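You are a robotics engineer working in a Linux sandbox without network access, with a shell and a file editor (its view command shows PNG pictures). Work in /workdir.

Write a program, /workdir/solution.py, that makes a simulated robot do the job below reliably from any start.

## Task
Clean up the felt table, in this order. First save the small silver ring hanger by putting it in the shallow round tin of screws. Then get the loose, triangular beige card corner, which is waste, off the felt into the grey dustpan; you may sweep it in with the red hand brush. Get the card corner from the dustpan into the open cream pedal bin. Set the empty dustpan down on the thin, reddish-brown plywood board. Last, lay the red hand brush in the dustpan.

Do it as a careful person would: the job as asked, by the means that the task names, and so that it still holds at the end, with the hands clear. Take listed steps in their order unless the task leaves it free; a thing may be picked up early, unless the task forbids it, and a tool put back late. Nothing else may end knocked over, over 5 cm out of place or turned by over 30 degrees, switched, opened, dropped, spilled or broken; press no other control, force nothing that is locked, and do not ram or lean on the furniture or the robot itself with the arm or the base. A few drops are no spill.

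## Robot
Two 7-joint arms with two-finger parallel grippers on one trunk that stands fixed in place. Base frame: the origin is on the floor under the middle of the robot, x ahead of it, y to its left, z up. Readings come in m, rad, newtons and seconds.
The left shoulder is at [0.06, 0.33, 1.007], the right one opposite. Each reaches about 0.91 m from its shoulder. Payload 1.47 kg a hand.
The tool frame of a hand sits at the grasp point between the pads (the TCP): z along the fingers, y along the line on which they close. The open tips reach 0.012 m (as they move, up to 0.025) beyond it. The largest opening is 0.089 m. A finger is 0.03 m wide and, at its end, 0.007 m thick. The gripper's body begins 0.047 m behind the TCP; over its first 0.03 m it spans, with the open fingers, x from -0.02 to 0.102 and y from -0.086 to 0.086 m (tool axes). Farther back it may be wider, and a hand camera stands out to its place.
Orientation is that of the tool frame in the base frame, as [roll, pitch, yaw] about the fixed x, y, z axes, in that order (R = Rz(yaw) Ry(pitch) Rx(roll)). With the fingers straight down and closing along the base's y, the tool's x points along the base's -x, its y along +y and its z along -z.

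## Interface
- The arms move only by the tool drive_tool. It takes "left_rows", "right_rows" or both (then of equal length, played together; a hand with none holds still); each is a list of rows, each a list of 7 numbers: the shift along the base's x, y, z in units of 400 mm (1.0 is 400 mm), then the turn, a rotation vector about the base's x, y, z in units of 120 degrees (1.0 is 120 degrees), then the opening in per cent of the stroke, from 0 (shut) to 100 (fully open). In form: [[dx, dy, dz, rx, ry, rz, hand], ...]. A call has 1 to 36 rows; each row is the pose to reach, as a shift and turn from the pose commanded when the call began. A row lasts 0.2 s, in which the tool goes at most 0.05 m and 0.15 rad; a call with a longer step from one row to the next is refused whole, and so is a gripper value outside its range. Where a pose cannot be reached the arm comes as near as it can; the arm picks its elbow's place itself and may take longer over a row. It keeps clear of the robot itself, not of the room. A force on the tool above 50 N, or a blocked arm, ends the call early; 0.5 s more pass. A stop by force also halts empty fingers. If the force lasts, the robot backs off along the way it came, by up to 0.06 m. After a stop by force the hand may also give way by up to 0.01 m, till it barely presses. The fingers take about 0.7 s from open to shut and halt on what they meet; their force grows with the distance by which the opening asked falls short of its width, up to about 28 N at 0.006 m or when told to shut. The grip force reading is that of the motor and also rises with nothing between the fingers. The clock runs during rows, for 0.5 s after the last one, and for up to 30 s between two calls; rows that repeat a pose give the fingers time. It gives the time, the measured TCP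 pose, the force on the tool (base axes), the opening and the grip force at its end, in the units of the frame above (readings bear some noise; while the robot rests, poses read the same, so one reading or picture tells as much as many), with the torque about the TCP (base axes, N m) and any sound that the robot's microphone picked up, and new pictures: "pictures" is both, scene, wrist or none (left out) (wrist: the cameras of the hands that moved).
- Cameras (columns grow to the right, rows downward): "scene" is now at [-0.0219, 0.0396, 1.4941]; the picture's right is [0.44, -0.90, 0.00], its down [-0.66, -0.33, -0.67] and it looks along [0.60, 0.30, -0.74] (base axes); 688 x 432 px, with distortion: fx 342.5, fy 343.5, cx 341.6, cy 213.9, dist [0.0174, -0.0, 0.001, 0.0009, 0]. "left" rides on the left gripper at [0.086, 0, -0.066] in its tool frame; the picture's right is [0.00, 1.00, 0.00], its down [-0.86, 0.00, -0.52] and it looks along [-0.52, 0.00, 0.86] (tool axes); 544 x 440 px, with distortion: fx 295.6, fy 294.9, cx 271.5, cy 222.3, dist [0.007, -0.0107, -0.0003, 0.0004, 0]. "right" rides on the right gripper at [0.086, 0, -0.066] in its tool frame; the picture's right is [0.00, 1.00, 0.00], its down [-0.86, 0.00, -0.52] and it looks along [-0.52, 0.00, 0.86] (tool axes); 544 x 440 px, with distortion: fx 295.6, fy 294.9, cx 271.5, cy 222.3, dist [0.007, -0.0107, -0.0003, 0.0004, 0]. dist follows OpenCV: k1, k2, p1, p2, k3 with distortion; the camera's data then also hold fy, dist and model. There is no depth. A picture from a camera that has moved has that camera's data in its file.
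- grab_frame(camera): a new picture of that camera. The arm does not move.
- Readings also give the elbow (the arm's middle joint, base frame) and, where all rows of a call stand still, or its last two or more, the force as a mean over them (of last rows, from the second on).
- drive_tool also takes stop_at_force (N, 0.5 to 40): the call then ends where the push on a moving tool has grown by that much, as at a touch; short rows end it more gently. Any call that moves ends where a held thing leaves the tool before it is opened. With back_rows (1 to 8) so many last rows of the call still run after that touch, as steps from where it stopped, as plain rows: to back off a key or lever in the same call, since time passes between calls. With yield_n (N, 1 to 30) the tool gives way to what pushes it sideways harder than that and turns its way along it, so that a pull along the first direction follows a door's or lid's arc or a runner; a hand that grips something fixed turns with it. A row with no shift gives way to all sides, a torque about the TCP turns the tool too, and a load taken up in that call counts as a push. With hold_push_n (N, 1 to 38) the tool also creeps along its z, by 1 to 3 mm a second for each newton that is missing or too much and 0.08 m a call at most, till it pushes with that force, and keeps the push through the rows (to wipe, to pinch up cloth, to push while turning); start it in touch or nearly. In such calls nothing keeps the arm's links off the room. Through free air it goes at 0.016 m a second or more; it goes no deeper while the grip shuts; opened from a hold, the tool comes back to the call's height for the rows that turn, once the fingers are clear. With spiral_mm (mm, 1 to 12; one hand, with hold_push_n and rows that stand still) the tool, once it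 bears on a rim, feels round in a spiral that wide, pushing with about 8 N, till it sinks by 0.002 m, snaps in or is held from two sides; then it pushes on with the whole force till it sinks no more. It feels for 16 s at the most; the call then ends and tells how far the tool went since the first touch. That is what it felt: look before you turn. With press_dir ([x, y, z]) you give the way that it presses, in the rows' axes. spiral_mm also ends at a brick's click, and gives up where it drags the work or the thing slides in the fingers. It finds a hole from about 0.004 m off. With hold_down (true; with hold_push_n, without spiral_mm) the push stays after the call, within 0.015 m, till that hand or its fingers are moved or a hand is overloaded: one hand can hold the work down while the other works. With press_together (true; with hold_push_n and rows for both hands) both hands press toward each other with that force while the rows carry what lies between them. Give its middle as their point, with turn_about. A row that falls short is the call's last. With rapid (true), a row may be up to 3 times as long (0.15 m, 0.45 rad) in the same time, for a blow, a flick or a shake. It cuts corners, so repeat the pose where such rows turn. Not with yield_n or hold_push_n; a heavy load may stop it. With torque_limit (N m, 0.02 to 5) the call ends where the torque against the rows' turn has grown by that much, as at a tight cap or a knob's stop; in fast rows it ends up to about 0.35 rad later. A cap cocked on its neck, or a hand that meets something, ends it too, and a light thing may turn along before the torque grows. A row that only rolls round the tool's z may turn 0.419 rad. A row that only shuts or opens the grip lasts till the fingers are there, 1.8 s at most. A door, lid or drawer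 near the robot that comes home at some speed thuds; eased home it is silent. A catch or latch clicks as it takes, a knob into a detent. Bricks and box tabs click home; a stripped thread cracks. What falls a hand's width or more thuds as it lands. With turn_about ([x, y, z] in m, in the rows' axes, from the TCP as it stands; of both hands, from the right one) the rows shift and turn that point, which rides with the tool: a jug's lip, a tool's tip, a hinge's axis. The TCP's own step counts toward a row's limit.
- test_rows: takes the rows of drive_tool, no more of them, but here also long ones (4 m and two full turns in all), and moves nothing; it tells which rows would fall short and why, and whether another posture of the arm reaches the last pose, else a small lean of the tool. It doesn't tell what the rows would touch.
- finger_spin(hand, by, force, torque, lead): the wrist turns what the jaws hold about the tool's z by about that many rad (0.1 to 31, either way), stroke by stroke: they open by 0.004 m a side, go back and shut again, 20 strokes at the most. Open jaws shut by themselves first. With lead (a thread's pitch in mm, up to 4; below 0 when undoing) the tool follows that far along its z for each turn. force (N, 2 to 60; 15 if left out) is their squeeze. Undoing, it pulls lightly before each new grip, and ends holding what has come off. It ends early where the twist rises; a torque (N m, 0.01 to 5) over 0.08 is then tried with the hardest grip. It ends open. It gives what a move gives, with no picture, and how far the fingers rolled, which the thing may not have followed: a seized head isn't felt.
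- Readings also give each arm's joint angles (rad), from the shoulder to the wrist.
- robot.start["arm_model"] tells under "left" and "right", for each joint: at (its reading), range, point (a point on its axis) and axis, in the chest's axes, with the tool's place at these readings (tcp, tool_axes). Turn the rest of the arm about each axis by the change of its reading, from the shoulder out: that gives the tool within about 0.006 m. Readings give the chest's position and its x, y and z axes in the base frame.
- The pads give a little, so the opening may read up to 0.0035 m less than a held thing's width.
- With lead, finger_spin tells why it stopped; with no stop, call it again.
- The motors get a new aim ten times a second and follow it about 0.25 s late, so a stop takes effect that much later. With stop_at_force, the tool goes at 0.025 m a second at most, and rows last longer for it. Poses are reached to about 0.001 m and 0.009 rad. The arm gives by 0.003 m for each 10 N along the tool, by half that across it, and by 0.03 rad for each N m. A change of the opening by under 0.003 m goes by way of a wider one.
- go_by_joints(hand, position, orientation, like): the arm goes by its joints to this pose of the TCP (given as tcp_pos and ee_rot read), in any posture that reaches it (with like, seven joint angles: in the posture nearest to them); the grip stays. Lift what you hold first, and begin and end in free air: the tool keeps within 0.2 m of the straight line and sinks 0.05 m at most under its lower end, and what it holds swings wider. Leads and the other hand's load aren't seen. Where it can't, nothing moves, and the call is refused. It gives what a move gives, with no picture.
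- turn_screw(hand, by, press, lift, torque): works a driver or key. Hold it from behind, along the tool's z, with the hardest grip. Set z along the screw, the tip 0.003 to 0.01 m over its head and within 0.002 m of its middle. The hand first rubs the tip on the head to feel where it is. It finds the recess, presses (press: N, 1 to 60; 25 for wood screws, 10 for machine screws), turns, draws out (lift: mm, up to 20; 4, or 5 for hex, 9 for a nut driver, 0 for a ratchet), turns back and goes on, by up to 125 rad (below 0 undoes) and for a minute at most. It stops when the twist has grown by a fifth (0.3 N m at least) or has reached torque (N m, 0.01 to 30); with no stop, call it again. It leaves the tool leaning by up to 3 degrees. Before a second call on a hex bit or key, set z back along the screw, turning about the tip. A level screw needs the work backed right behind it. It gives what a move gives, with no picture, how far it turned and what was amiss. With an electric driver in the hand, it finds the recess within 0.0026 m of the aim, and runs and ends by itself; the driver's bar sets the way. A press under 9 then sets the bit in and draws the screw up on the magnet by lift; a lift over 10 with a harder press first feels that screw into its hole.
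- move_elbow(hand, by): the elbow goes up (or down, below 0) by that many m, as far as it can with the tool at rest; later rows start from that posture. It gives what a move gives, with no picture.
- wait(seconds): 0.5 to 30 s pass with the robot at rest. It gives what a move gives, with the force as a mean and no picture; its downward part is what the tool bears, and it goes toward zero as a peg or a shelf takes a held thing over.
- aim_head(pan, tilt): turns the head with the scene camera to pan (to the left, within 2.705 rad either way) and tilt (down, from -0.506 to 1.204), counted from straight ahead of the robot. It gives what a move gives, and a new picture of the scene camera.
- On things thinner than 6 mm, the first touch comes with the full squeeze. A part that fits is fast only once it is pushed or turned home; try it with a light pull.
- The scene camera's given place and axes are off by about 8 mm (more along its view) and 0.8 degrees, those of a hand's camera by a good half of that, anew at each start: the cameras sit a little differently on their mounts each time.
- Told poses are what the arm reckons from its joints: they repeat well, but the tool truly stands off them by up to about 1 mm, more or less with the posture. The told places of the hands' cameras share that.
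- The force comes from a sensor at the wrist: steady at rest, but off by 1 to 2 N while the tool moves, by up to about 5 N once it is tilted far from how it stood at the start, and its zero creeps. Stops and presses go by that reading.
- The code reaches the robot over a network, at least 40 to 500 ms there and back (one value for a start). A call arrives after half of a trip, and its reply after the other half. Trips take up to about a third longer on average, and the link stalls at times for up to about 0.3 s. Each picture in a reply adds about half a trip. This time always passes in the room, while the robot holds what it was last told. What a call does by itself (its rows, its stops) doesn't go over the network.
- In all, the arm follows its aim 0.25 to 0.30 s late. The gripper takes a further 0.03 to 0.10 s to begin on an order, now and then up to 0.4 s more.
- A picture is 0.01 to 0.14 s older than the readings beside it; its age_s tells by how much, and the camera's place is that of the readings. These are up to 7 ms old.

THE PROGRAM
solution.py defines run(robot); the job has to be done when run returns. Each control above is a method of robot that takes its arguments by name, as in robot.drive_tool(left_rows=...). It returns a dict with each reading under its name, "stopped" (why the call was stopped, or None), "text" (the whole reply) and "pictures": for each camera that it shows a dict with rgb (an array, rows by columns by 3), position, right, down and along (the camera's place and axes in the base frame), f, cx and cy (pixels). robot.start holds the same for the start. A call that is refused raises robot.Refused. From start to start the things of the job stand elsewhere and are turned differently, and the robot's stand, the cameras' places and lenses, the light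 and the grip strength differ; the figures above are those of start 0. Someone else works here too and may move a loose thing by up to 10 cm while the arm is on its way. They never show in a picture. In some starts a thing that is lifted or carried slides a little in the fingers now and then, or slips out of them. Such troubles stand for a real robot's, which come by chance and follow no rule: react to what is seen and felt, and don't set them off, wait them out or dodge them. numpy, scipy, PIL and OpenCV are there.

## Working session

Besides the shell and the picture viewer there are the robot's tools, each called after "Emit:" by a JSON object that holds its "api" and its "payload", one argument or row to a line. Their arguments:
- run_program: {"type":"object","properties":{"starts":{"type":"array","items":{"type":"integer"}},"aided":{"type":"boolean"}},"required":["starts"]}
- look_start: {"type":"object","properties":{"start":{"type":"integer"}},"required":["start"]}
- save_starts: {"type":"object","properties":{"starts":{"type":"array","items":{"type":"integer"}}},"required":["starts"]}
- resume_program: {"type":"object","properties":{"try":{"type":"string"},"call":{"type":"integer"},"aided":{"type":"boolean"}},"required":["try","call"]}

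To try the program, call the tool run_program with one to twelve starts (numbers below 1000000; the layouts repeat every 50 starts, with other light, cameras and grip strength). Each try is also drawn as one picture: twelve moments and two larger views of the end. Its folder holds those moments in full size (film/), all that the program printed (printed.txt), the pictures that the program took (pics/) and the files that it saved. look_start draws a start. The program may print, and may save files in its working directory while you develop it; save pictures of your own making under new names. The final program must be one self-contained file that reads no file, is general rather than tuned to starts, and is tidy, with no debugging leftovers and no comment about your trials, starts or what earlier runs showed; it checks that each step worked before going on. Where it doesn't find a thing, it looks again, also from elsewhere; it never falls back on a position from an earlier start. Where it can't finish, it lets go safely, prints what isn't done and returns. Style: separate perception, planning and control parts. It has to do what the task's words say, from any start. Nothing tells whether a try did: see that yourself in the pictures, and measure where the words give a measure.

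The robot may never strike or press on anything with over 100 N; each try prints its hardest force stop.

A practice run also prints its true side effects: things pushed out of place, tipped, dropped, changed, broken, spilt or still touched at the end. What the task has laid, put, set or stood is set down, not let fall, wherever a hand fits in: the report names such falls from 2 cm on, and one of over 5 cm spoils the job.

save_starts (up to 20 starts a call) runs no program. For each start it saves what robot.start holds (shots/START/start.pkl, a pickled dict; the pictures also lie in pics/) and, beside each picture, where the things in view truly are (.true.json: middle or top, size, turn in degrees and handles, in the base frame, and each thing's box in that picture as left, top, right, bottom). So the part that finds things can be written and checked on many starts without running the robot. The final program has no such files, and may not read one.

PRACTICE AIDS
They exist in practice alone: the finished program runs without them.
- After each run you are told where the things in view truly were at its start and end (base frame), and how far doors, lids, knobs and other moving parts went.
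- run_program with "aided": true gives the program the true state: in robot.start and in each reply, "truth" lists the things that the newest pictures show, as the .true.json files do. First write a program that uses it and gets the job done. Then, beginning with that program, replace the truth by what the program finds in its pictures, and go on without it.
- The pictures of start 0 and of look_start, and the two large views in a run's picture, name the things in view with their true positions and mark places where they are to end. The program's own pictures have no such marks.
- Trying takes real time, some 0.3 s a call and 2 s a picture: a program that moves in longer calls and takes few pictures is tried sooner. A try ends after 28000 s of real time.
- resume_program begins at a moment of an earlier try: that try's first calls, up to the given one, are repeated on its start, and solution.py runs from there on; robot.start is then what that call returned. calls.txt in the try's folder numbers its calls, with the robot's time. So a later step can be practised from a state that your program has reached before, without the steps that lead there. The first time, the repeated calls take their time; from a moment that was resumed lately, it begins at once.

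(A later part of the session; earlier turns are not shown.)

```bash
cd /workdir && ls -la dev dev/src && wc -l dev/src/*.py && cat dev/src/00_head.py dev/src/10_arm.py
```

```text
dev:
total 9956
drwxr-xr-x 3 agent agent     4096 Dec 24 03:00 .
drwxr-xr-x 9 agent agent     4096 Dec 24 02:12 ..
-rw-r--r-- 1 agent agent     2347 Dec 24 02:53 aided_lib.py
-rw-r--r-- 1 agent agent     1213 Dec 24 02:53 aided_run.py
-rw-r--r-- 1 agent agent     2667 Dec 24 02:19 carve.py
-rw-r--r-- 1 agent agent     2596 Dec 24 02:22 col0.py
-rw-r--r-- 1 agent agent      899 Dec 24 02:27 colors.py
-rw-r--r-- 1 agent agent     3552 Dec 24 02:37 common.py
-rw-r--r-- 1 agent agent      294 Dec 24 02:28 err1.pkl
-rw-r--r-- 1 agent agent     1832 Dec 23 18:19 exp2.py
-rw-r--r-- 1 agent agent     1277 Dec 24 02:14 exp3.py
-rw-r--r-- 1 agent agent      930 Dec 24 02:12 exp4.py
-rw-r--r-- 1 agent agent     1389 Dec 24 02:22 exp5.py
-rw-r--r-- 1 agent agent     1558 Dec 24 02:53 exp6.py
-rw-r--r-- 1 agent agent     1035 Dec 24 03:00 exp7.py
-rw-r--r-- 1 agent agent      756 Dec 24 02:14 gen3.py
-rw-r--r-- 1 agent agent     2843 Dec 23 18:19 kin0.py
-rwxr-xr-x 1 agent agent      194 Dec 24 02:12 mk.sh
-rw-r--r-- 1 agent agent      795 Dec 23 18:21 mont.py
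-rw-r--r-- 1 agent agent      770 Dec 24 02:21 ovl.py
-rw-r--r-- 1 agent agent     2002 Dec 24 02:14 poses3.py
drwxr-xr-x 2 agent agent     4096 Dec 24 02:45 src
-rw-r--r-- 1 agent agent      625 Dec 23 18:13 summ.py
-rw-r--r-- 1 agent agent      430 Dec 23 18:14 summ2.py
-rw-r--r-- 1 agent agent     1308 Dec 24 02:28 tcal.py
-rw-r--r-- 1 agent agent     1638 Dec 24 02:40 tfar.py
-rw-r--r-- 1 agent agent      689 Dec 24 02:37 tfing.py
-rw-r--r-- 1 agent agent     1852 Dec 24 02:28 tgeo.py
-rw-r--r-- 1 agent agent     1279 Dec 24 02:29 tgeo2.py
-rw-r--r-- 1 agent agent     1224 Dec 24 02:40 topview.py
-rw-r--r-- 1 agent agent     1195 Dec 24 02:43 tplan.py
-rw-r--r-- 1 agent agent 10054019 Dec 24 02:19 vox.pkl
-rw-r--r-- 1 agent agent      304 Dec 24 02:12 watchdog.py
-rw-r--r-- 1 agent agent     2188 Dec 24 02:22 x0.py
-rw-r--r-- 1 agent agent      597 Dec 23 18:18 zero.py

dev/src:
total 80
drwxr-xr-x 2 agent agent  4096 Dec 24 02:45 .
drwxr-xr-x 3 agent agent  4096 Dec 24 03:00 ..
-rw-r--r-- 1 agent agent  3669 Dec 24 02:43 00_head.py
-rw-r--r-- 1 agent agent  7040 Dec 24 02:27 10_arm.py
-rw-r--r-- 1 agent agent  6392 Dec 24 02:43 20_things.py
-rw-r--r-- 1 agent agent  9375 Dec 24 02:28 30_view.py
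-rw-r--r-- 1 agent agent 16609 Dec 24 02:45 50_plan.py
-rw-r--r-- 1 agent agent  4106 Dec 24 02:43 55_goals.py
-rw-r--r-- 1 agent agent 10770 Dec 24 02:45 60_control.py
  135 dev/src/00_head.py
  142 dev/src/10_arm.py
  131 dev/src/20_things.py
  189 dev/src/30_view.py
  341 dev/src/50_plan.py
   84 dev/src/55_goals.py
  234 dev/src/60_control.py
 1256 total
"""Clean up the felt table.

The hanger goes into the screw tin, the card corner into the dustpan and from there into the
pedal bin, the dustpan onto the plywood board, and the brush into the dustpan.

Parts: geometry, models of the robot and the things, perception, planning, control, the job.
All lengths are in metres and all angles in radians, in the robot's base frame.
"""
from collections import namedtuple
from functools import cached_property, lru_cache
from itertools import islice, product

import cv2
import numpy as np
from scipy.optimize import least_squares
from scipy.spatial.transform import Rotation

TABLE = 0.80
UP = np.array([0.0, 0.0, 1.0])
HANDS = ("left", "right")


class Trouble(Exception):
    """A step that cannot be done as planned."""


# ======================================================================================
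# Geometry
# ======================================================================================

def turn(angle, i, j):
    """Rotation matrices that turn axis i toward axis j."""
    angle = np.asarray(angle, float)
    out = np.zeros(angle.shape + (3, 3))
    out[..., i, i] = out[..., j, j] = np.cos(angle)
    out[..., j, i] = np.sin(angle)
    out[..., i, j] = -out[..., j, i]
    out[..., 3 - i - j, 3 - i - j] = 1.0
    return out


def rot_x(angle):
    return turn(angle, 1, 2)


def rot_y(angle):
    return turn(angle, 2, 0)


def rot_z(angle):
    return turn(angle, 0, 1)


def wrap(angle):
    return (angle + np.pi) % (2 * np.pi) - np.pi


def norm(v):
    return np.linalg.norm(v, axis=-1)


def unit(v):
    v = np.asarray(v, float)
    return v / norm(v)[..., None]


def heading(angle):
    return np.array([np.cos(angle), np.sin(angle), 0.0])


def bearing(v):
    return np.arctan2(v[1], v[0])


class Pose(namedtuple("Pose", "p R")):
    """A place and an orientation; a @ b chains two of them."""

    @staticmethod
    def flat(x, y, yaw, z=TABLE):
        return Pose(np.array([x, y, z], float), rot_z(yaw))

    def __matmul__(self, other):
        return Pose(self.p + self.R @ other.p, self.R @ other.R)

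    def inverse(self):
        return Pose(-self.p @ self.R, self.R.T)

    def place(self, points):
        return np.asarray(points, float) @ self.R.T + self.p

    def local(self, points):
        return (np.asarray(points, float) - self.p) @ self.R

    def shifted(self, by):
        return Pose(self.p + by, self.R)

    def raised(self, by):
        return self.shifted(by * UP)

    def turn_to(self, other):
        return Rotation.from_matrix(other.R @ self.R.T).as_rotvec()

    def toward(self, other, share):
        spin = Rotation.from_rotvec(self.turn_to(other) * share).as_matrix()
        return Pose(self.p + (other.p - self.p) * share, spin @ self.R)

    @property
    def yaw(self):
        return bearing(self.R[:, 0])


def line_of_poses(start, end, step, turn_step):
    """Evenly spaced poses after start, up to and including end."""
    count = int(max(norm(end.p - start.p) / step, norm(start.turn_to(end)) / turn_step)) + 1
    return [start.toward(end, k / count) for k in range(1, count + 1)]


def box(x0, x1, y0, y1, z0, z1):
    return np.array([(x, y, z) for x in (x0, x1) for y in (y0, y1) for z in (z0, z1)])


def turns(count):
    return np.linspace(0, 2 * np.pi, count, endpoint=False)


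def ring(radius, z, count=28):
    a = turns(count)
    return np.stack([radius * np.cos(a), radius * np.sin(a), np.full(count, z)], 1)


def box_distance(points, low, high):
    """Signed distance of points from an axis-aligned box."""
    d = np.maximum(low - points, points - high)
    return norm(np.maximum(d, 0)) + np.minimum(d.max(-1), 0)


# ======================================================================================
# Model of the robot
# ======================================================================================

SHOULDER = {"left": np.array([0.06, 0.33, 1.007]), "right": np.array([0.06, -0.33, 1.007])}
JOINT_SIGN = {"left": np.array([-1.0, 1, -1, 1, -1, 1, -1]), "right": np.ones(7)}
JOINT_LOW = np.array([-3.054, -2.024, -3.054, -0.052, -3.054, -1.658, -3.054])
JOINT_HIGH = np.array([3.054, 2.059, 3.054, 3.159, 3.054, 3.106, 3.054])
UPPER_ARM = np.array([0.0525, 0.0, 0.293])
FOREARM = np.array([-0.0775, 0.0, 0.3425])
WRIST_TO_TCP = np.array([-0.076, 0.0, 0.2468])
TOOL_FLIP = np.diag([-1.0, -1.0, 1.0])
FINGERS_DOWN = np.diag([-1.0, 1.0, -1.0])
FULL_OPENING = 0.089
HAND_CAMERA = Pose(np.array([0.086, 0.0, -0.066]),
                   np.array([[0.0, -0.856, -0.517], [1.0, 0.0, 0.0], [0.0, -0.517, 0.856]]))
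HEAD = np.array([-0.10, 0.0, 1.55])

# Balls (x, y, z, radius) that enclose each link of the left arm; the right arm is its mirror.
LINK_BALLS = [np.array(balls) for balls in (
    [(0, 0, -.2, .066), (0, 0, -.13, .064), (0, 0, -.06, .066), (0, 0, 0, .064)],
    [(0, -.083, 0, .058), (0, -.088, .055, .052), (0, -.083, .11, .056), (0, -.04, .11, .053),
     (0, 0, .11, .054), (0, 0, .16, .052)],
    [(-.0525, 0, -.09, .051), (-.048, 0, -.045, .053), (-.025, -.01, -.01, .06),
     (0, -.02, 0, .053), (0, .025, 0, .05)],
    [(0, .073, 0, .051), (-.038, .076, .048, .047), (-.0775, .068, .095, .051),
     (-.0775, .03, .1, .05), (-.0775, 0, .1, .048), (-.0775, 0, .145, .048)],
    [(0, 0, -.16, .047), (0, .012, -.12, .044), (0, .045, -.085, .04), (0, .056, -.045, .039),
     (0, .053, 0, .047)],
    [(0, .01, 0, .046), (0, -.02, 0, .045), (-.04, -.005, .005, .049), (-.08, 0, 0, .048),
     (-.076, 0, .045, .045), (-.076, 0, .085, .043)],
)]
PALM_BALLS = np.array([
    (0, 0, -.155, .043), (0, .012, -.122, .044), (0, -.012, -.122, .044), (0, .022, -.092, .037),
    (0, -.022, -.092, .037), (0, .028, -.068, .029), (0, -.028, -.068, .029), (0, 0, -.068, .029),
    (-.038, 0, -.1, .028), (.094, 0, -.076, .026), (.07, 0, -.098, .015), (.05, 0, -.112, .015)])


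def tip_reach(opening):
    """How far the fingertips stand beyond the TCP."""
    return np.interp(opening, [0, .022, .044, .067, .089], [.025, .0255, .0238, .0195, .0123])


def hand_balls(opening):
    """Balls that enclose the gripper and its camera, in the tool frame."""
    tip, half = tip_reach(opening), opening / 2
    finger = [(x, half + .004, tip - back, .007)
              for x in (-.009, 0, .009) for back in (.007, .019, .031)]
    finger += [(0, half + .011, tip - .042, .016), (0, .044 + .3 * opening, tip - .076, .017),
               (0, .028 + .4 * opening, tip - .06, .016)]
    finger = np.array(finger)
    return np.vstack([PALM_BALLS, finger, finger * [1, -1, 1, 1]])


def link_frames(hand, joints):
    """Origins and axes of the six links and of the tool, for any batch of joint angles."""
    q = np.asarray(joints) * JOINT_SIGN[hand]
    axes = [rot_z(q[..., 0])]
    for k in range(1, 7):
        axes.append(axes[-1] @ (rot_y if k % 2 else rot_z)(q[..., k]))
    axes[6] = axes[6] @ TOOL_FLIP
    shoulder = np.broadcast_to(SHOULDER[hand], q.shape[:-1] + (3,))
    elbow = shoulder + axes[2] @ UPPER_ARM
    wrist = elbow + axes[3] @ FOREARM
    tcp = wrist + axes[5] @ WRIST_TO_TCP
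    return list(zip((shoulder, shoulder, elbow, elbow, wrist, wrist, tcp), axes))


def tool_pose(hand, joints):
    return Pose(*link_frames(hand, joints)[6])


def arm_balls(hand, joints, tool_balls):
    """Centres and radii of the balls round an arm, and the link that each belongs to."""
    mirror = [1, 1 if hand == "left" else -1, 1, 1]
    groups = [balls * mirror for balls in LINK_BALLS] + [tool_balls]
    centres = [origin[..., None, :] + balls[:, :3] @ np.swapaxes(axes, -1, -2)
               for (origin, axes), balls in zip(link_frames(hand, joints), groups)]
    link = np.repeat(np.arange(7), [len(balls) for balls in groups])
    return np.concatenate(centres, -2), np.vstack(groups)[:, 3], link


def joint_room(joints):
    """The least distance of any joint from its stops."""
    return np.minimum(joints - JOINT_LOW, JOINT_HIGH - joints).min(-1)


def postures(hand, pose, count=72):
    """Joint angles that reach a tool pose, in closed form for a spread of last-joint angles."""
    q7 = np.linspace(-2.85, 2.85, count)
    axes6 = pose.R @ TOOL_FLIP @ rot_z(-q7)
    reach = pose.p - axes6 @ WRIST_TO_TCP - SHOULDER[hand]
    upper, fore = norm(UPPER_ARM), norm(FOREARM)
    cosine = (norm(reach) ** 2 - upper ** 2 - fore ** 2) / (2 * upper * fore)
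    straight = np.arctan2(UPPER_ARM[0], UPPER_ARM[2]) - np.arctan2(FOREARM[0], FOREARM[2])
    q4 = straight + np.arccos(np.clip(cosine, -1, 1))
    in4 = rot_y(-q4) @ UPPER_ARM + FOREARM
    in6 = np.einsum("nji,nj->ni", axes6, reach)
    ratio = in4[:, 2] / np.hypot(in6[:, 0], in6[:, 2])
    ok = (abs(cosine) < 1) & (abs(ratio) < 1)
    q7, q4, axes6, in4, in6, ratio = (a[ok] for a in (q7, q4, axes6, in4, in6, ratio))
    found = []
    for wrist_side in (1, -1):
        q6 = wrap(wrist_side * np.arccos(ratio) - np.arctan2(in6[:, 0], in6[:, 2]))
        in5 = np.einsum("nij,nj->ni", rot_y(q6), in6)
        q5 = wrap(np.arctan2(in4[:, 1], in4[:, 0]) - np.arctan2(in5[:, 1], in5[:, 0]))
        axes3 = axes6 @ rot_y(-q6) @ rot_z(-q5) @ rot_y(-q4)
        for side in (1, -1):
            q1 = np.arctan2(side * axes3[:, 1, 2], side * axes3[:, 0, 2])
            q2 = side * np.arccos(np.clip(axes3[:, 2, 2], -1, 1))
            q3 = np.arctan2(side * axes3[:, 2, 1], -side * axes3[:, 2, 0])
            found.append(np.stack([q1, q2, q3, q4, q5, q6, q7], 1))
    found = np.concatenate(found) * JOINT_SIGN[hand]
    return found[joint_room(found) > 0.2]


def follow(hand, joints, poses):
    """The joint angles along a line of poses when the joints move as little as they can.

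    Takes a batch of start postures. Returns the angles at each pose and the worst miss.
    """
    q = np.array(joints, float)
    track, miss = [], np.zeros(len(q))
    for pose in poses:
        for sweep in range(4):
            frames = link_frames(hand, q)
            tcp, axes = frames[6]
            spin = 0.5 * np.cross(axes, pose.R, axis=-2).sum(-1)
            error = np.concatenate([pose.p - tcp, 0.3 * spin], -1)
            if sweep == 3 or norm(error).max() < 3e-4:
                break
            axis = np.stack([R[..., 1 if k % 2 else 2] for k, (_, R) in enumerate(frames)], 1)
            axis = axis * JOINT_SIGN[hand][:, None]
            lever = tcp[:, None] - np.stack([origin for origin, _ in frames], 1)
            jac = np.concatenate([np.cross(axis, lever), 0.3 * axis], -1)
            gram = np.swapaxes(jac, 1, 2) @ jac + 3e-5 * np.eye(6)
            q = q + np.clip((jac @ np.linalg.solve(gram, error[..., None]))[..., 0], -0.4, 0.4)
        track.append(q)
        miss = np.maximum(miss, norm(error))
    return np.stack(track, 1), miss
```

```bash
cd /workdir && cat dev/src/20_things.py dev/src/30_view.py
```

```text
# ======================================================================================
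# Models of the things
# ======================================================================================

Part = namedtuple("Part", "points colour")
Grip = namedtuple("Grip", "point width cost")
Thing = namedtuple("Thing", "shape pose")


class Shape:
    """A thing as it rests on a level surface: its convex parts and the places to take it by.

    At a grip the jaws shut along the thing's y. The fingers may lean along its x by any of the
    leans. They may also come at it askew, and turn it as they shut. Both are given in degrees.
    """

    def __init__(self, name, parts, grips=(), leans=(0,), skews=(0,)):
        self.name, self.parts, self.grips, self.leans, self.skews = name, parts, grips, leans, skews
        self.lows = np.array([part.points.min(0) for part in parts])
        self.highs = np.array([part.points.max(0) for part in parts])
        self.corners = np.vstack([part.points for part in parts])
        self.middle = (self.lows.min(0) + self.highs.max(0)) / 2
        self.radius = norm(self.corners - self.middle).max()

    def distance(self, points):
        return box_distance(points[..., None, :], self.lows, self.highs).min(-1)

    @cached_property
    def skin(self):
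        """Points spread over the thing, the outermost ones first."""
        cloud = np.vstack([np.linspace(part.points[:, None], part.points[None], 7).reshape(-1, 3)
                           for part in self.parts])
        gap = norm(cloud - self.middle)
        chosen = []
        while gap.max() > min(0.03, 0.6 * self.radius) or not chosen:
            chosen.append(cloud[gap.argmax()])
            to_new = norm(cloud - chosen[-1])
            gap = np.minimum(gap, to_new) if len(chosen) > 1 else to_new
        return np.array(chosen)

    def tipped(self, by, grips):
        """The same thing resting on another side."""
        floor = (self.corners @ by.T)[:, 2].min()
        moved = Pose(-floor * UP, by)
        parts = [Part(moved.place(part.points), part.colour) for part in self.parts]
        grips = [grip._replace(point=moved.place(grip.point)) for grip in grips]
        return Shape(self.name, parts, grips, self.leans, self.skews)


def bar(start, end, width):
    """A bar along x; each of its ends is (x, lowest z, highest z)."""
    return np.array([(x, y, z) for x, *heights in (start, end)
                     for y in (-width / 2, width / 2) for z in heights])


def drum(bottom, top):
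    """A round body; its bottom and its top are each (radius, z)."""
    return np.vstack([ring(*bottom), ring(*top)])


HANGER = Shape("hanger", [
    Part(bar((-.0165, 0, .002), (.004, 0, .003), .012), "steel"),
    Part(bar((.004, .001, .005), (.0155, .010, .014), .015), "steel"),
], [Grip((.004, 0, .002), .016, 0), Grip((.010, 0, .002), .016, .2)], leans=(0, 12, 25))

TIN_RADIUS = 0.041
TIN = Shape("tin", [Part(drum((TIN_RADIUS, 0), (TIN_RADIUS, .014)), "steel")])

CARD = Shape("card", [
    Part(np.array([(x, y, z) for x, y in ((-.038, 0), (.038, 0), (0, .038)) for z in (0, .027)]), "card"),
], [Grip((0, .019, .012), .038, 0)], leans=(0, 15, -15, 30))
CARD_ON_BASE = CARD.tipped(rot_x(np.pi / 2), [Grip((0, .012, .0135), .027, 0)])
CARD_ON_LEG = CARD.tipped(rot_x(np.pi / 2) @ rot_z(-0.75 * np.pi), [Grip((0, .016, .0135), .027, 0)])

PAN_FLOOR = 0.003
PAN_BODY = np.array([(-.046, -.1225), (.1715, .1225)])
PAN = Shape("dustpan", [
    Part(box(-.044, .128, -.1225, .1225, 0, PAN_FLOOR), "grey"),
    Part(box(.128, .1715, -.1225, .1225, 0, .002), "dark"),
    Part(box(-.046, -.034, -.1225, .1225, 0, .05), "grey"),
    *(Part(bar(start, end, .004) + (0, side * .1205, 0), "grey") for side in (-1, 1) for start, end in (
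        ((-.044, 0, .05), (.005, 0, .05)), ((.005, 0, .05), (.06, 0, .034)),
        ((.06, 0, .034), (.16, 0, .006)))),
    Part(bar((-.044, .033, .051), (-.1715, .047, .064), .024), "grey"),
], [Grip((-.075, 0, .046), .024, 0), Grip((-.1, 0, .048), .024, .3), Grip((-.13, 0, .052), .024, 1.2)],
    leans=(0, 15, -15, 30, -30, 45, 60))

BRUSH_GRIPS = [Grip((x, 0, z), width, cost) for x, z, width, cost in (
    (.035, .056, .035, 0), (.075, .056, .035, .2), (.115, .056, .035, .7),
    (-.04, .061, .025, .3), (-.08, .063, .025, .8), (-.118, .066, .025, 1.5))]
BRUSH = Shape("brush", [
    Part(box(-.02, .138, -.017, .017, .046, .063), "red"),
    Part(bar((.005, .049, .069), (-.142, .057, .077), .025), "red"),
    Part(box(-.012, .14, -.018, .018, 0, .046), "bristle"),
], BRUSH_GRIPS, leans=(0, 15, -15, 30, -30, 45, 58, 70), skews=(0, 15, -15, 28, -28, 40, -40))
FALLEN_BRUSH_GRIPS = [Grip((x, 0, z), width, cost) for x, z, width, cost in (
    (-.04, .061, .02, 0), (-.08, .063, .02, .6), (-.118, .066, .02, 1.4))]
BRUSH_ON_SIDES = [BRUSH.tipped(rot_x(side * np.pi / 2), FALLEN_BRUSH_GRIPS) for side in (1, -1)]

BOARD_HALF = np.array([.195, .145])
BOARD_TOP = 0.004
BOARD = Shape("board", [Part(box(-.195, .195, -.145, .145, 0, BOARD_TOP), "wood")])

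BIN_RADIUS, BIN_HEIGHT, LID_MIDDLE = 0.125, 0.345, np.array([0, .148, .474])


class BinShape(Shape):
    """The open bin: its y axis points to the upright lid."""

    def distance(self, points):
        """The distance from its wall, lid and fittings, with room for a misjudged lid."""
        share = np.clip(points[..., 2] / BIN_HEIGHT, 0, 1)
        wall = np.hypot(norm(points[..., :2]) - (.107 + .012 * share), points[..., 2] - share * BIN_HEIGHT)
        from_lid = points - LID_MIDDLE
        lid = np.hypot(np.maximum(norm(from_lid[..., ::2]) - BIN_RADIUS, 0), from_lid[..., 1])
        fittings = box_distance(points[..., None, :], self.lows[3:], self.highs[3:]).min(-1)
        return np.minimum.reduce([wall - .011, lid - .022, fittings - .005])


BIN = BinShape("bin", [
    Part(drum((.112, .02), (.122, .33)), "cream"),
    Part(drum((BIN_RADIUS, .33), (BIN_RADIUS, BIN_HEIGHT)), "dark"),
    Part(drum((BIN_RADIUS, -.008), (BIN_RADIUS, .008)) @ rot_x(np.radians(86)).T + LID_MIDDLE, "cream"),
    Part(box(-.04, .04, .12, .16, .31, .365), "dark"),
    Part(box(-.035, .035, .14, .175, .59, .625), "dark"),
    Part(box(-.04, .04, -.18, -.11, .01, .046), "dark"),
])

STANCES = {"hanger": [HANGER], "tin": [TIN], "card": [CARD, CARD_ON_BASE, CARD_ON_LEG], "dustpan": [PAN],
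           "brush": [BRUSH, *BRUSH_ON_SIDES], "board": [BOARD], "bin": [BIN]}

# ======================================================================================
# Perception: cameras
# ======================================================================================

class Grid:
    """A raster laid over a level plane; rows run along x and columns along y."""

    def __init__(self, low, high, cell):
        self.low, self.cell = np.array(low[:2], float), cell
        self.shape = tuple(np.ceil((np.array(high[:2]) - self.low) / cell).astype(int))

    def points(self, z):
        x, y = (self.low[k] + self.cell * np.arange(self.shape[k]) for k in (0, 1))
        return np.stack(np.broadcast_arrays(x[:, None], y[None, :], z), -1)

    def point(self, row, col, z):
        return np.stack(np.broadcast_arrays(self.low[0] + self.cell * np.asarray(row),
                                            self.low[1] + self.cell * np.asarray(col), z), -1)

    def index(self, points):
        """Rows and columns of points, held within the raster."""
        at = np.round((np.asarray(points)[..., :2] - self.low) / self.cell).astype(int)
        return np.clip(at[..., 0], 0, self.shape[0] - 1), np.clip(at[..., 1], 0, self.shape[1] - 1)


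def blur(image, sigma):
    return cv2.GaussianBlur(np.asarray(image, np.float32), (0, 0), sigma)


def grow(mask, by):
    """Dilate a mask by so many pixels, or erode it if that is below zero."""
    disc = cv2.getStructuringElement(cv2.MORPH_ELLIPSE, (2 * abs(by) + 1,) * 2)
    return (cv2.dilate if by > 0 else cv2.erode)(mask.astype(np.uint8), disc) > 0


class View:
    """One picture, with the camera's place and the parts of it that the robot hides."""

    def __init__(self, camera, picture, mounts, robot_balls):
        self.camera, self.mounts, self.rgb = camera, mounts, picture["rgb"]
        axes = np.stack([picture[k] for k in ("right", "down", "along")], 1)
        self.told = Pose(np.array(picture["position"]), Rotation.from_matrix(axes).as_matrix())
        self.focal = np.array([picture["f"], picture.get("fy", picture["f"])])
        self.centre = np.array([picture["cx"], picture["cy"]])
        self.dist = np.array(picture.get("dist", np.zeros(5)), float)
        self.size = self.rgb.shape[:2]
        self.free = ~self.cover(self.told, *robot_balls)

    @property
    def pose(self):
        return self.told @ self.mounts.offset[self.camera]

    def pixels(self, local):
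        """Pixels of points given in the camera's frame; those out of sight lie far outside."""
        depth = np.maximum(local[..., 2], 0.01)
        x, y = np.clip(local[..., 0] / depth, -2.2, 2.2), np.clip(local[..., 1] / depth, -2.2, 2.2)
        r2 = np.minimum(x * x + y * y, 2.0)
        k1, k2, p1, p2 = self.dist[:4]
        scale = 1 + r2 * (k1 + k2 * r2)
        bent = np.stack([x * scale + 2 * p1 * x * y + p2 * (r2 + 2 * x * x),
                         y * scale + 2 * p2 * x * y + p1 * (r2 + 2 * y * y)], -1)
        return bent * self.focal + self.centre

    def project(self, points):
        return self.pixels(self.pose.local(points))

    def rays(self, pixels):
        """Directions of pixels in the camera's frame."""
        normal = (np.asarray(pixels, float).reshape(-1, 1, 2) - self.centre) / self.focal
        flat = cv2.undistortPoints(normal, np.eye(3), self.dist).reshape(-1, 2)
        return np.column_stack([flat, np.ones(len(flat))])

    def on_plane(self, pixels, z):
        return meet_plane(self.pose, self.rays(pixels), z)

    def cover(self, camera, centres, radii):
        """The mask of the pixels that balls cover."""
        mask = np.zeros(self.size, np.uint8)
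        for centre, radius in zip(camera.local(centres), radii):
            if centre[2] > 0.3 * radius and norm(centre) > 1.2 * radius:
                side = unit(np.cross(centre, [0.01, 1.0, 0.0]))
                axes = np.stack([side, np.cross(unit(centre), side), unit(centre)])
                wide = radius / np.sqrt(1 - (radius / norm(centre)) ** 2)
                outline = self.pixels(centre + ring(wide, 0, 12) @ axes)
                cv2.fillConvexPoly(mask, cv2.convexHull(np.round(outline).astype(np.int32)), 1)
        return mask > 0

    def sample(self, image, points):
        """The values of an image at a raster of points, and zero where these are out of sight."""
        uv = self.project(points).astype(np.float32)
        return cv2.remap(np.asarray(image, np.float32), uv[..., 0], uv[..., 1], cv2.INTER_LINEAR)

    @cached_property
    def colour(self):
        """Logarithms of brightness, red over green and green over blue, all taken from the felt's."""
        r, g, b = np.moveaxis(np.log(blur(self.rgb, 0.6) + 5), 2, 0)
        colour = np.stack([(r + 2 * g + b) / 4, r - g, g - b])
        rows, cols = (a.ravel() for a in np.mgrid[0:self.size[0]:6, 0:self.size[1]:6])
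        spots = self.on_plane(np.stack([cols, rows], 1), TABLE)
        near = self.free[rows, cols] & (spots[:, 0] > 0.15) & (norm(spots[:, :2]) < 1.2)
        values = colour[:, rows, cols].T
        grey = near & (abs(values[:, 1:] - 0.04).max(1) < 0.13) & (values[:, 0] < np.log(105))
        if grey.sum() < 40:
            return colour - np.array([np.log(50), 0.05, 0.04], np.float32)[:, None, None]
        values = values[grey]
        values = values[values[:, 0] < np.percentile(values[:, 0], 25) + 0.5]
        return colour - np.median(values, 0)[:, None, None]

    @cached_property
    def felt(self):
        """The mask of what looks like felt."""
        light, red, yellow = (cv2.medianBlur(np.ascontiguousarray(c), 5) for c in self.colour)
        return (light < 0.5) & (abs(red) < 0.1) & (yellow < 0.1) & (yellow > -0.25)


def meet_plane(camera, rays, z):
    world = rays @ camera.R.T
    return camera.p + world * ((z - camera.p[2]) / np.minimum(world[:, 2], -1e-3))[:, None]


class Mounts:
    """Finds how each camera truly sits, by making all pictures agree on the felt's speckles."""

    CAMERAS = ("scene", "left", "right")
    SPREAD = np.array([[.006, .006, .010, .010, .010, .010]] + [[.003, .003, .005, .005, .005, .005]] * 2)
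    GRID = Grid((0.0, -1.2), (1.3, 1.2), 0.002)
    PATCH, SEARCH = 22, 26

    def __init__(self):
        self.errors = np.zeros((3, 6))
        self.offset = self.offsets(self.errors)
        self.maps, self.ties = [], []

    def offsets(self, errors):
        return {camera: Pose(e[:3], Rotation.from_rotvec(e[3:]).as_matrix())
                for camera, e in zip(self.CAMERAS, errors)}

    def speckles(self, view):
        """The fine pattern of the felt, seen from above, and where it is in plain sight."""
        points = self.GRID.points(TABLE)
        light = view.sample(view.colour[0], points)
        pattern = np.clip(blur(light, 0.9) - blur(light, 3.5), -0.12, 0.12)
        near = norm(points - view.pose.p) < 1.35
        plain = (view.sample(grow(view.free & ~grow(grow(~view.felt, -3), 4), -2), points) > 0.99) & near
        return pattern * plain, plain

    def add(self, view):
        """Tie a picture to the earlier ones, and solve for the mounts again."""
        pattern, plain = self.speckles(view)
        entry = (view, view.pose, pattern, plain)
        shared = [np.count_nonzero(plain & other[3]) for other in self.maps]
        for k in np.argsort(shared)[::-1][:4]:
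            self.tie(entry, self.maps[k])
        self.maps.append(entry)
        if self.ties:
            fit = least_squares(self.misfit, (self.errors / self.SPREAD).ravel(), max_nfev=15)
            self.errors = fit.x.reshape(3, 6) * self.SPREAD
            self.offset = self.offsets(self.errors)

    def tie(self, first, second):
        half, reach = self.PATCH, self.PATCH + self.SEARCH
        share = cv2.blur((first[3] & second[3]).astype(np.float32), (2 * half + 1,) * 2)
        rows, cols = np.nonzero(share[reach:-reach:half, reach:-reach:half] > 0.8)
        pairs = []
        for k in np.unique(np.linspace(0, len(rows) - 1, min(len(rows), 70)).astype(int)):
            row, col = reach + rows[k] * half, reach + cols[k] * half
            patch = first[2][row - half:row + half + 1, col - half:col + half + 1]
            field = second[2][row - reach:row + reach + 1, col - reach:col + reach + 1]
            score = cv2.matchTemplate(field, patch, cv2.TM_CCORR_NORMED)
            r, c = np.unravel_index(score.argmax(), score.shape)
            if 0 < r < len(score) - 1 and 0 < c < len(score) - 1 and score[r, c] > 5 * score.std():
                dr, dc = (0.5 * (a - b) / (a + b - 2 * score[r, c]) for a, b in (
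                    (score[r - 1, c], score[r + 1, c]), (score[r, c - 1], score[r, c + 1])))
                pairs.append((row, col, row + r + dr - self.SEARCH, col + c + dc - self.SEARCH))
        if len(pairs) >= 4:
            pairs = np.array(pairs)
            self.ties.append([(view, pose.local(self.GRID.point(*pairs[:, k:k + 2].T, TABLE)))
                              for k, (view, pose, _, _) in ((0, first), (2, second))])

    def misfit(self, scaled):
        offset = self.offsets(scaled.reshape(3, 6) * self.SPREAD)
        parts = [scaled]
        for tie in self.ties:
            a, b = (meet_plane(view.told @ offset[view.camera], rays, TABLE) for view, rays in tie)
            gap = (a - b)[:, :2].ravel() / 0.003
            parts.append(gap / (1 + gap ** 2) ** 0.3 * min(1.0, np.sqrt(15 / len(a))))
        return np.concatenate(parts)
```

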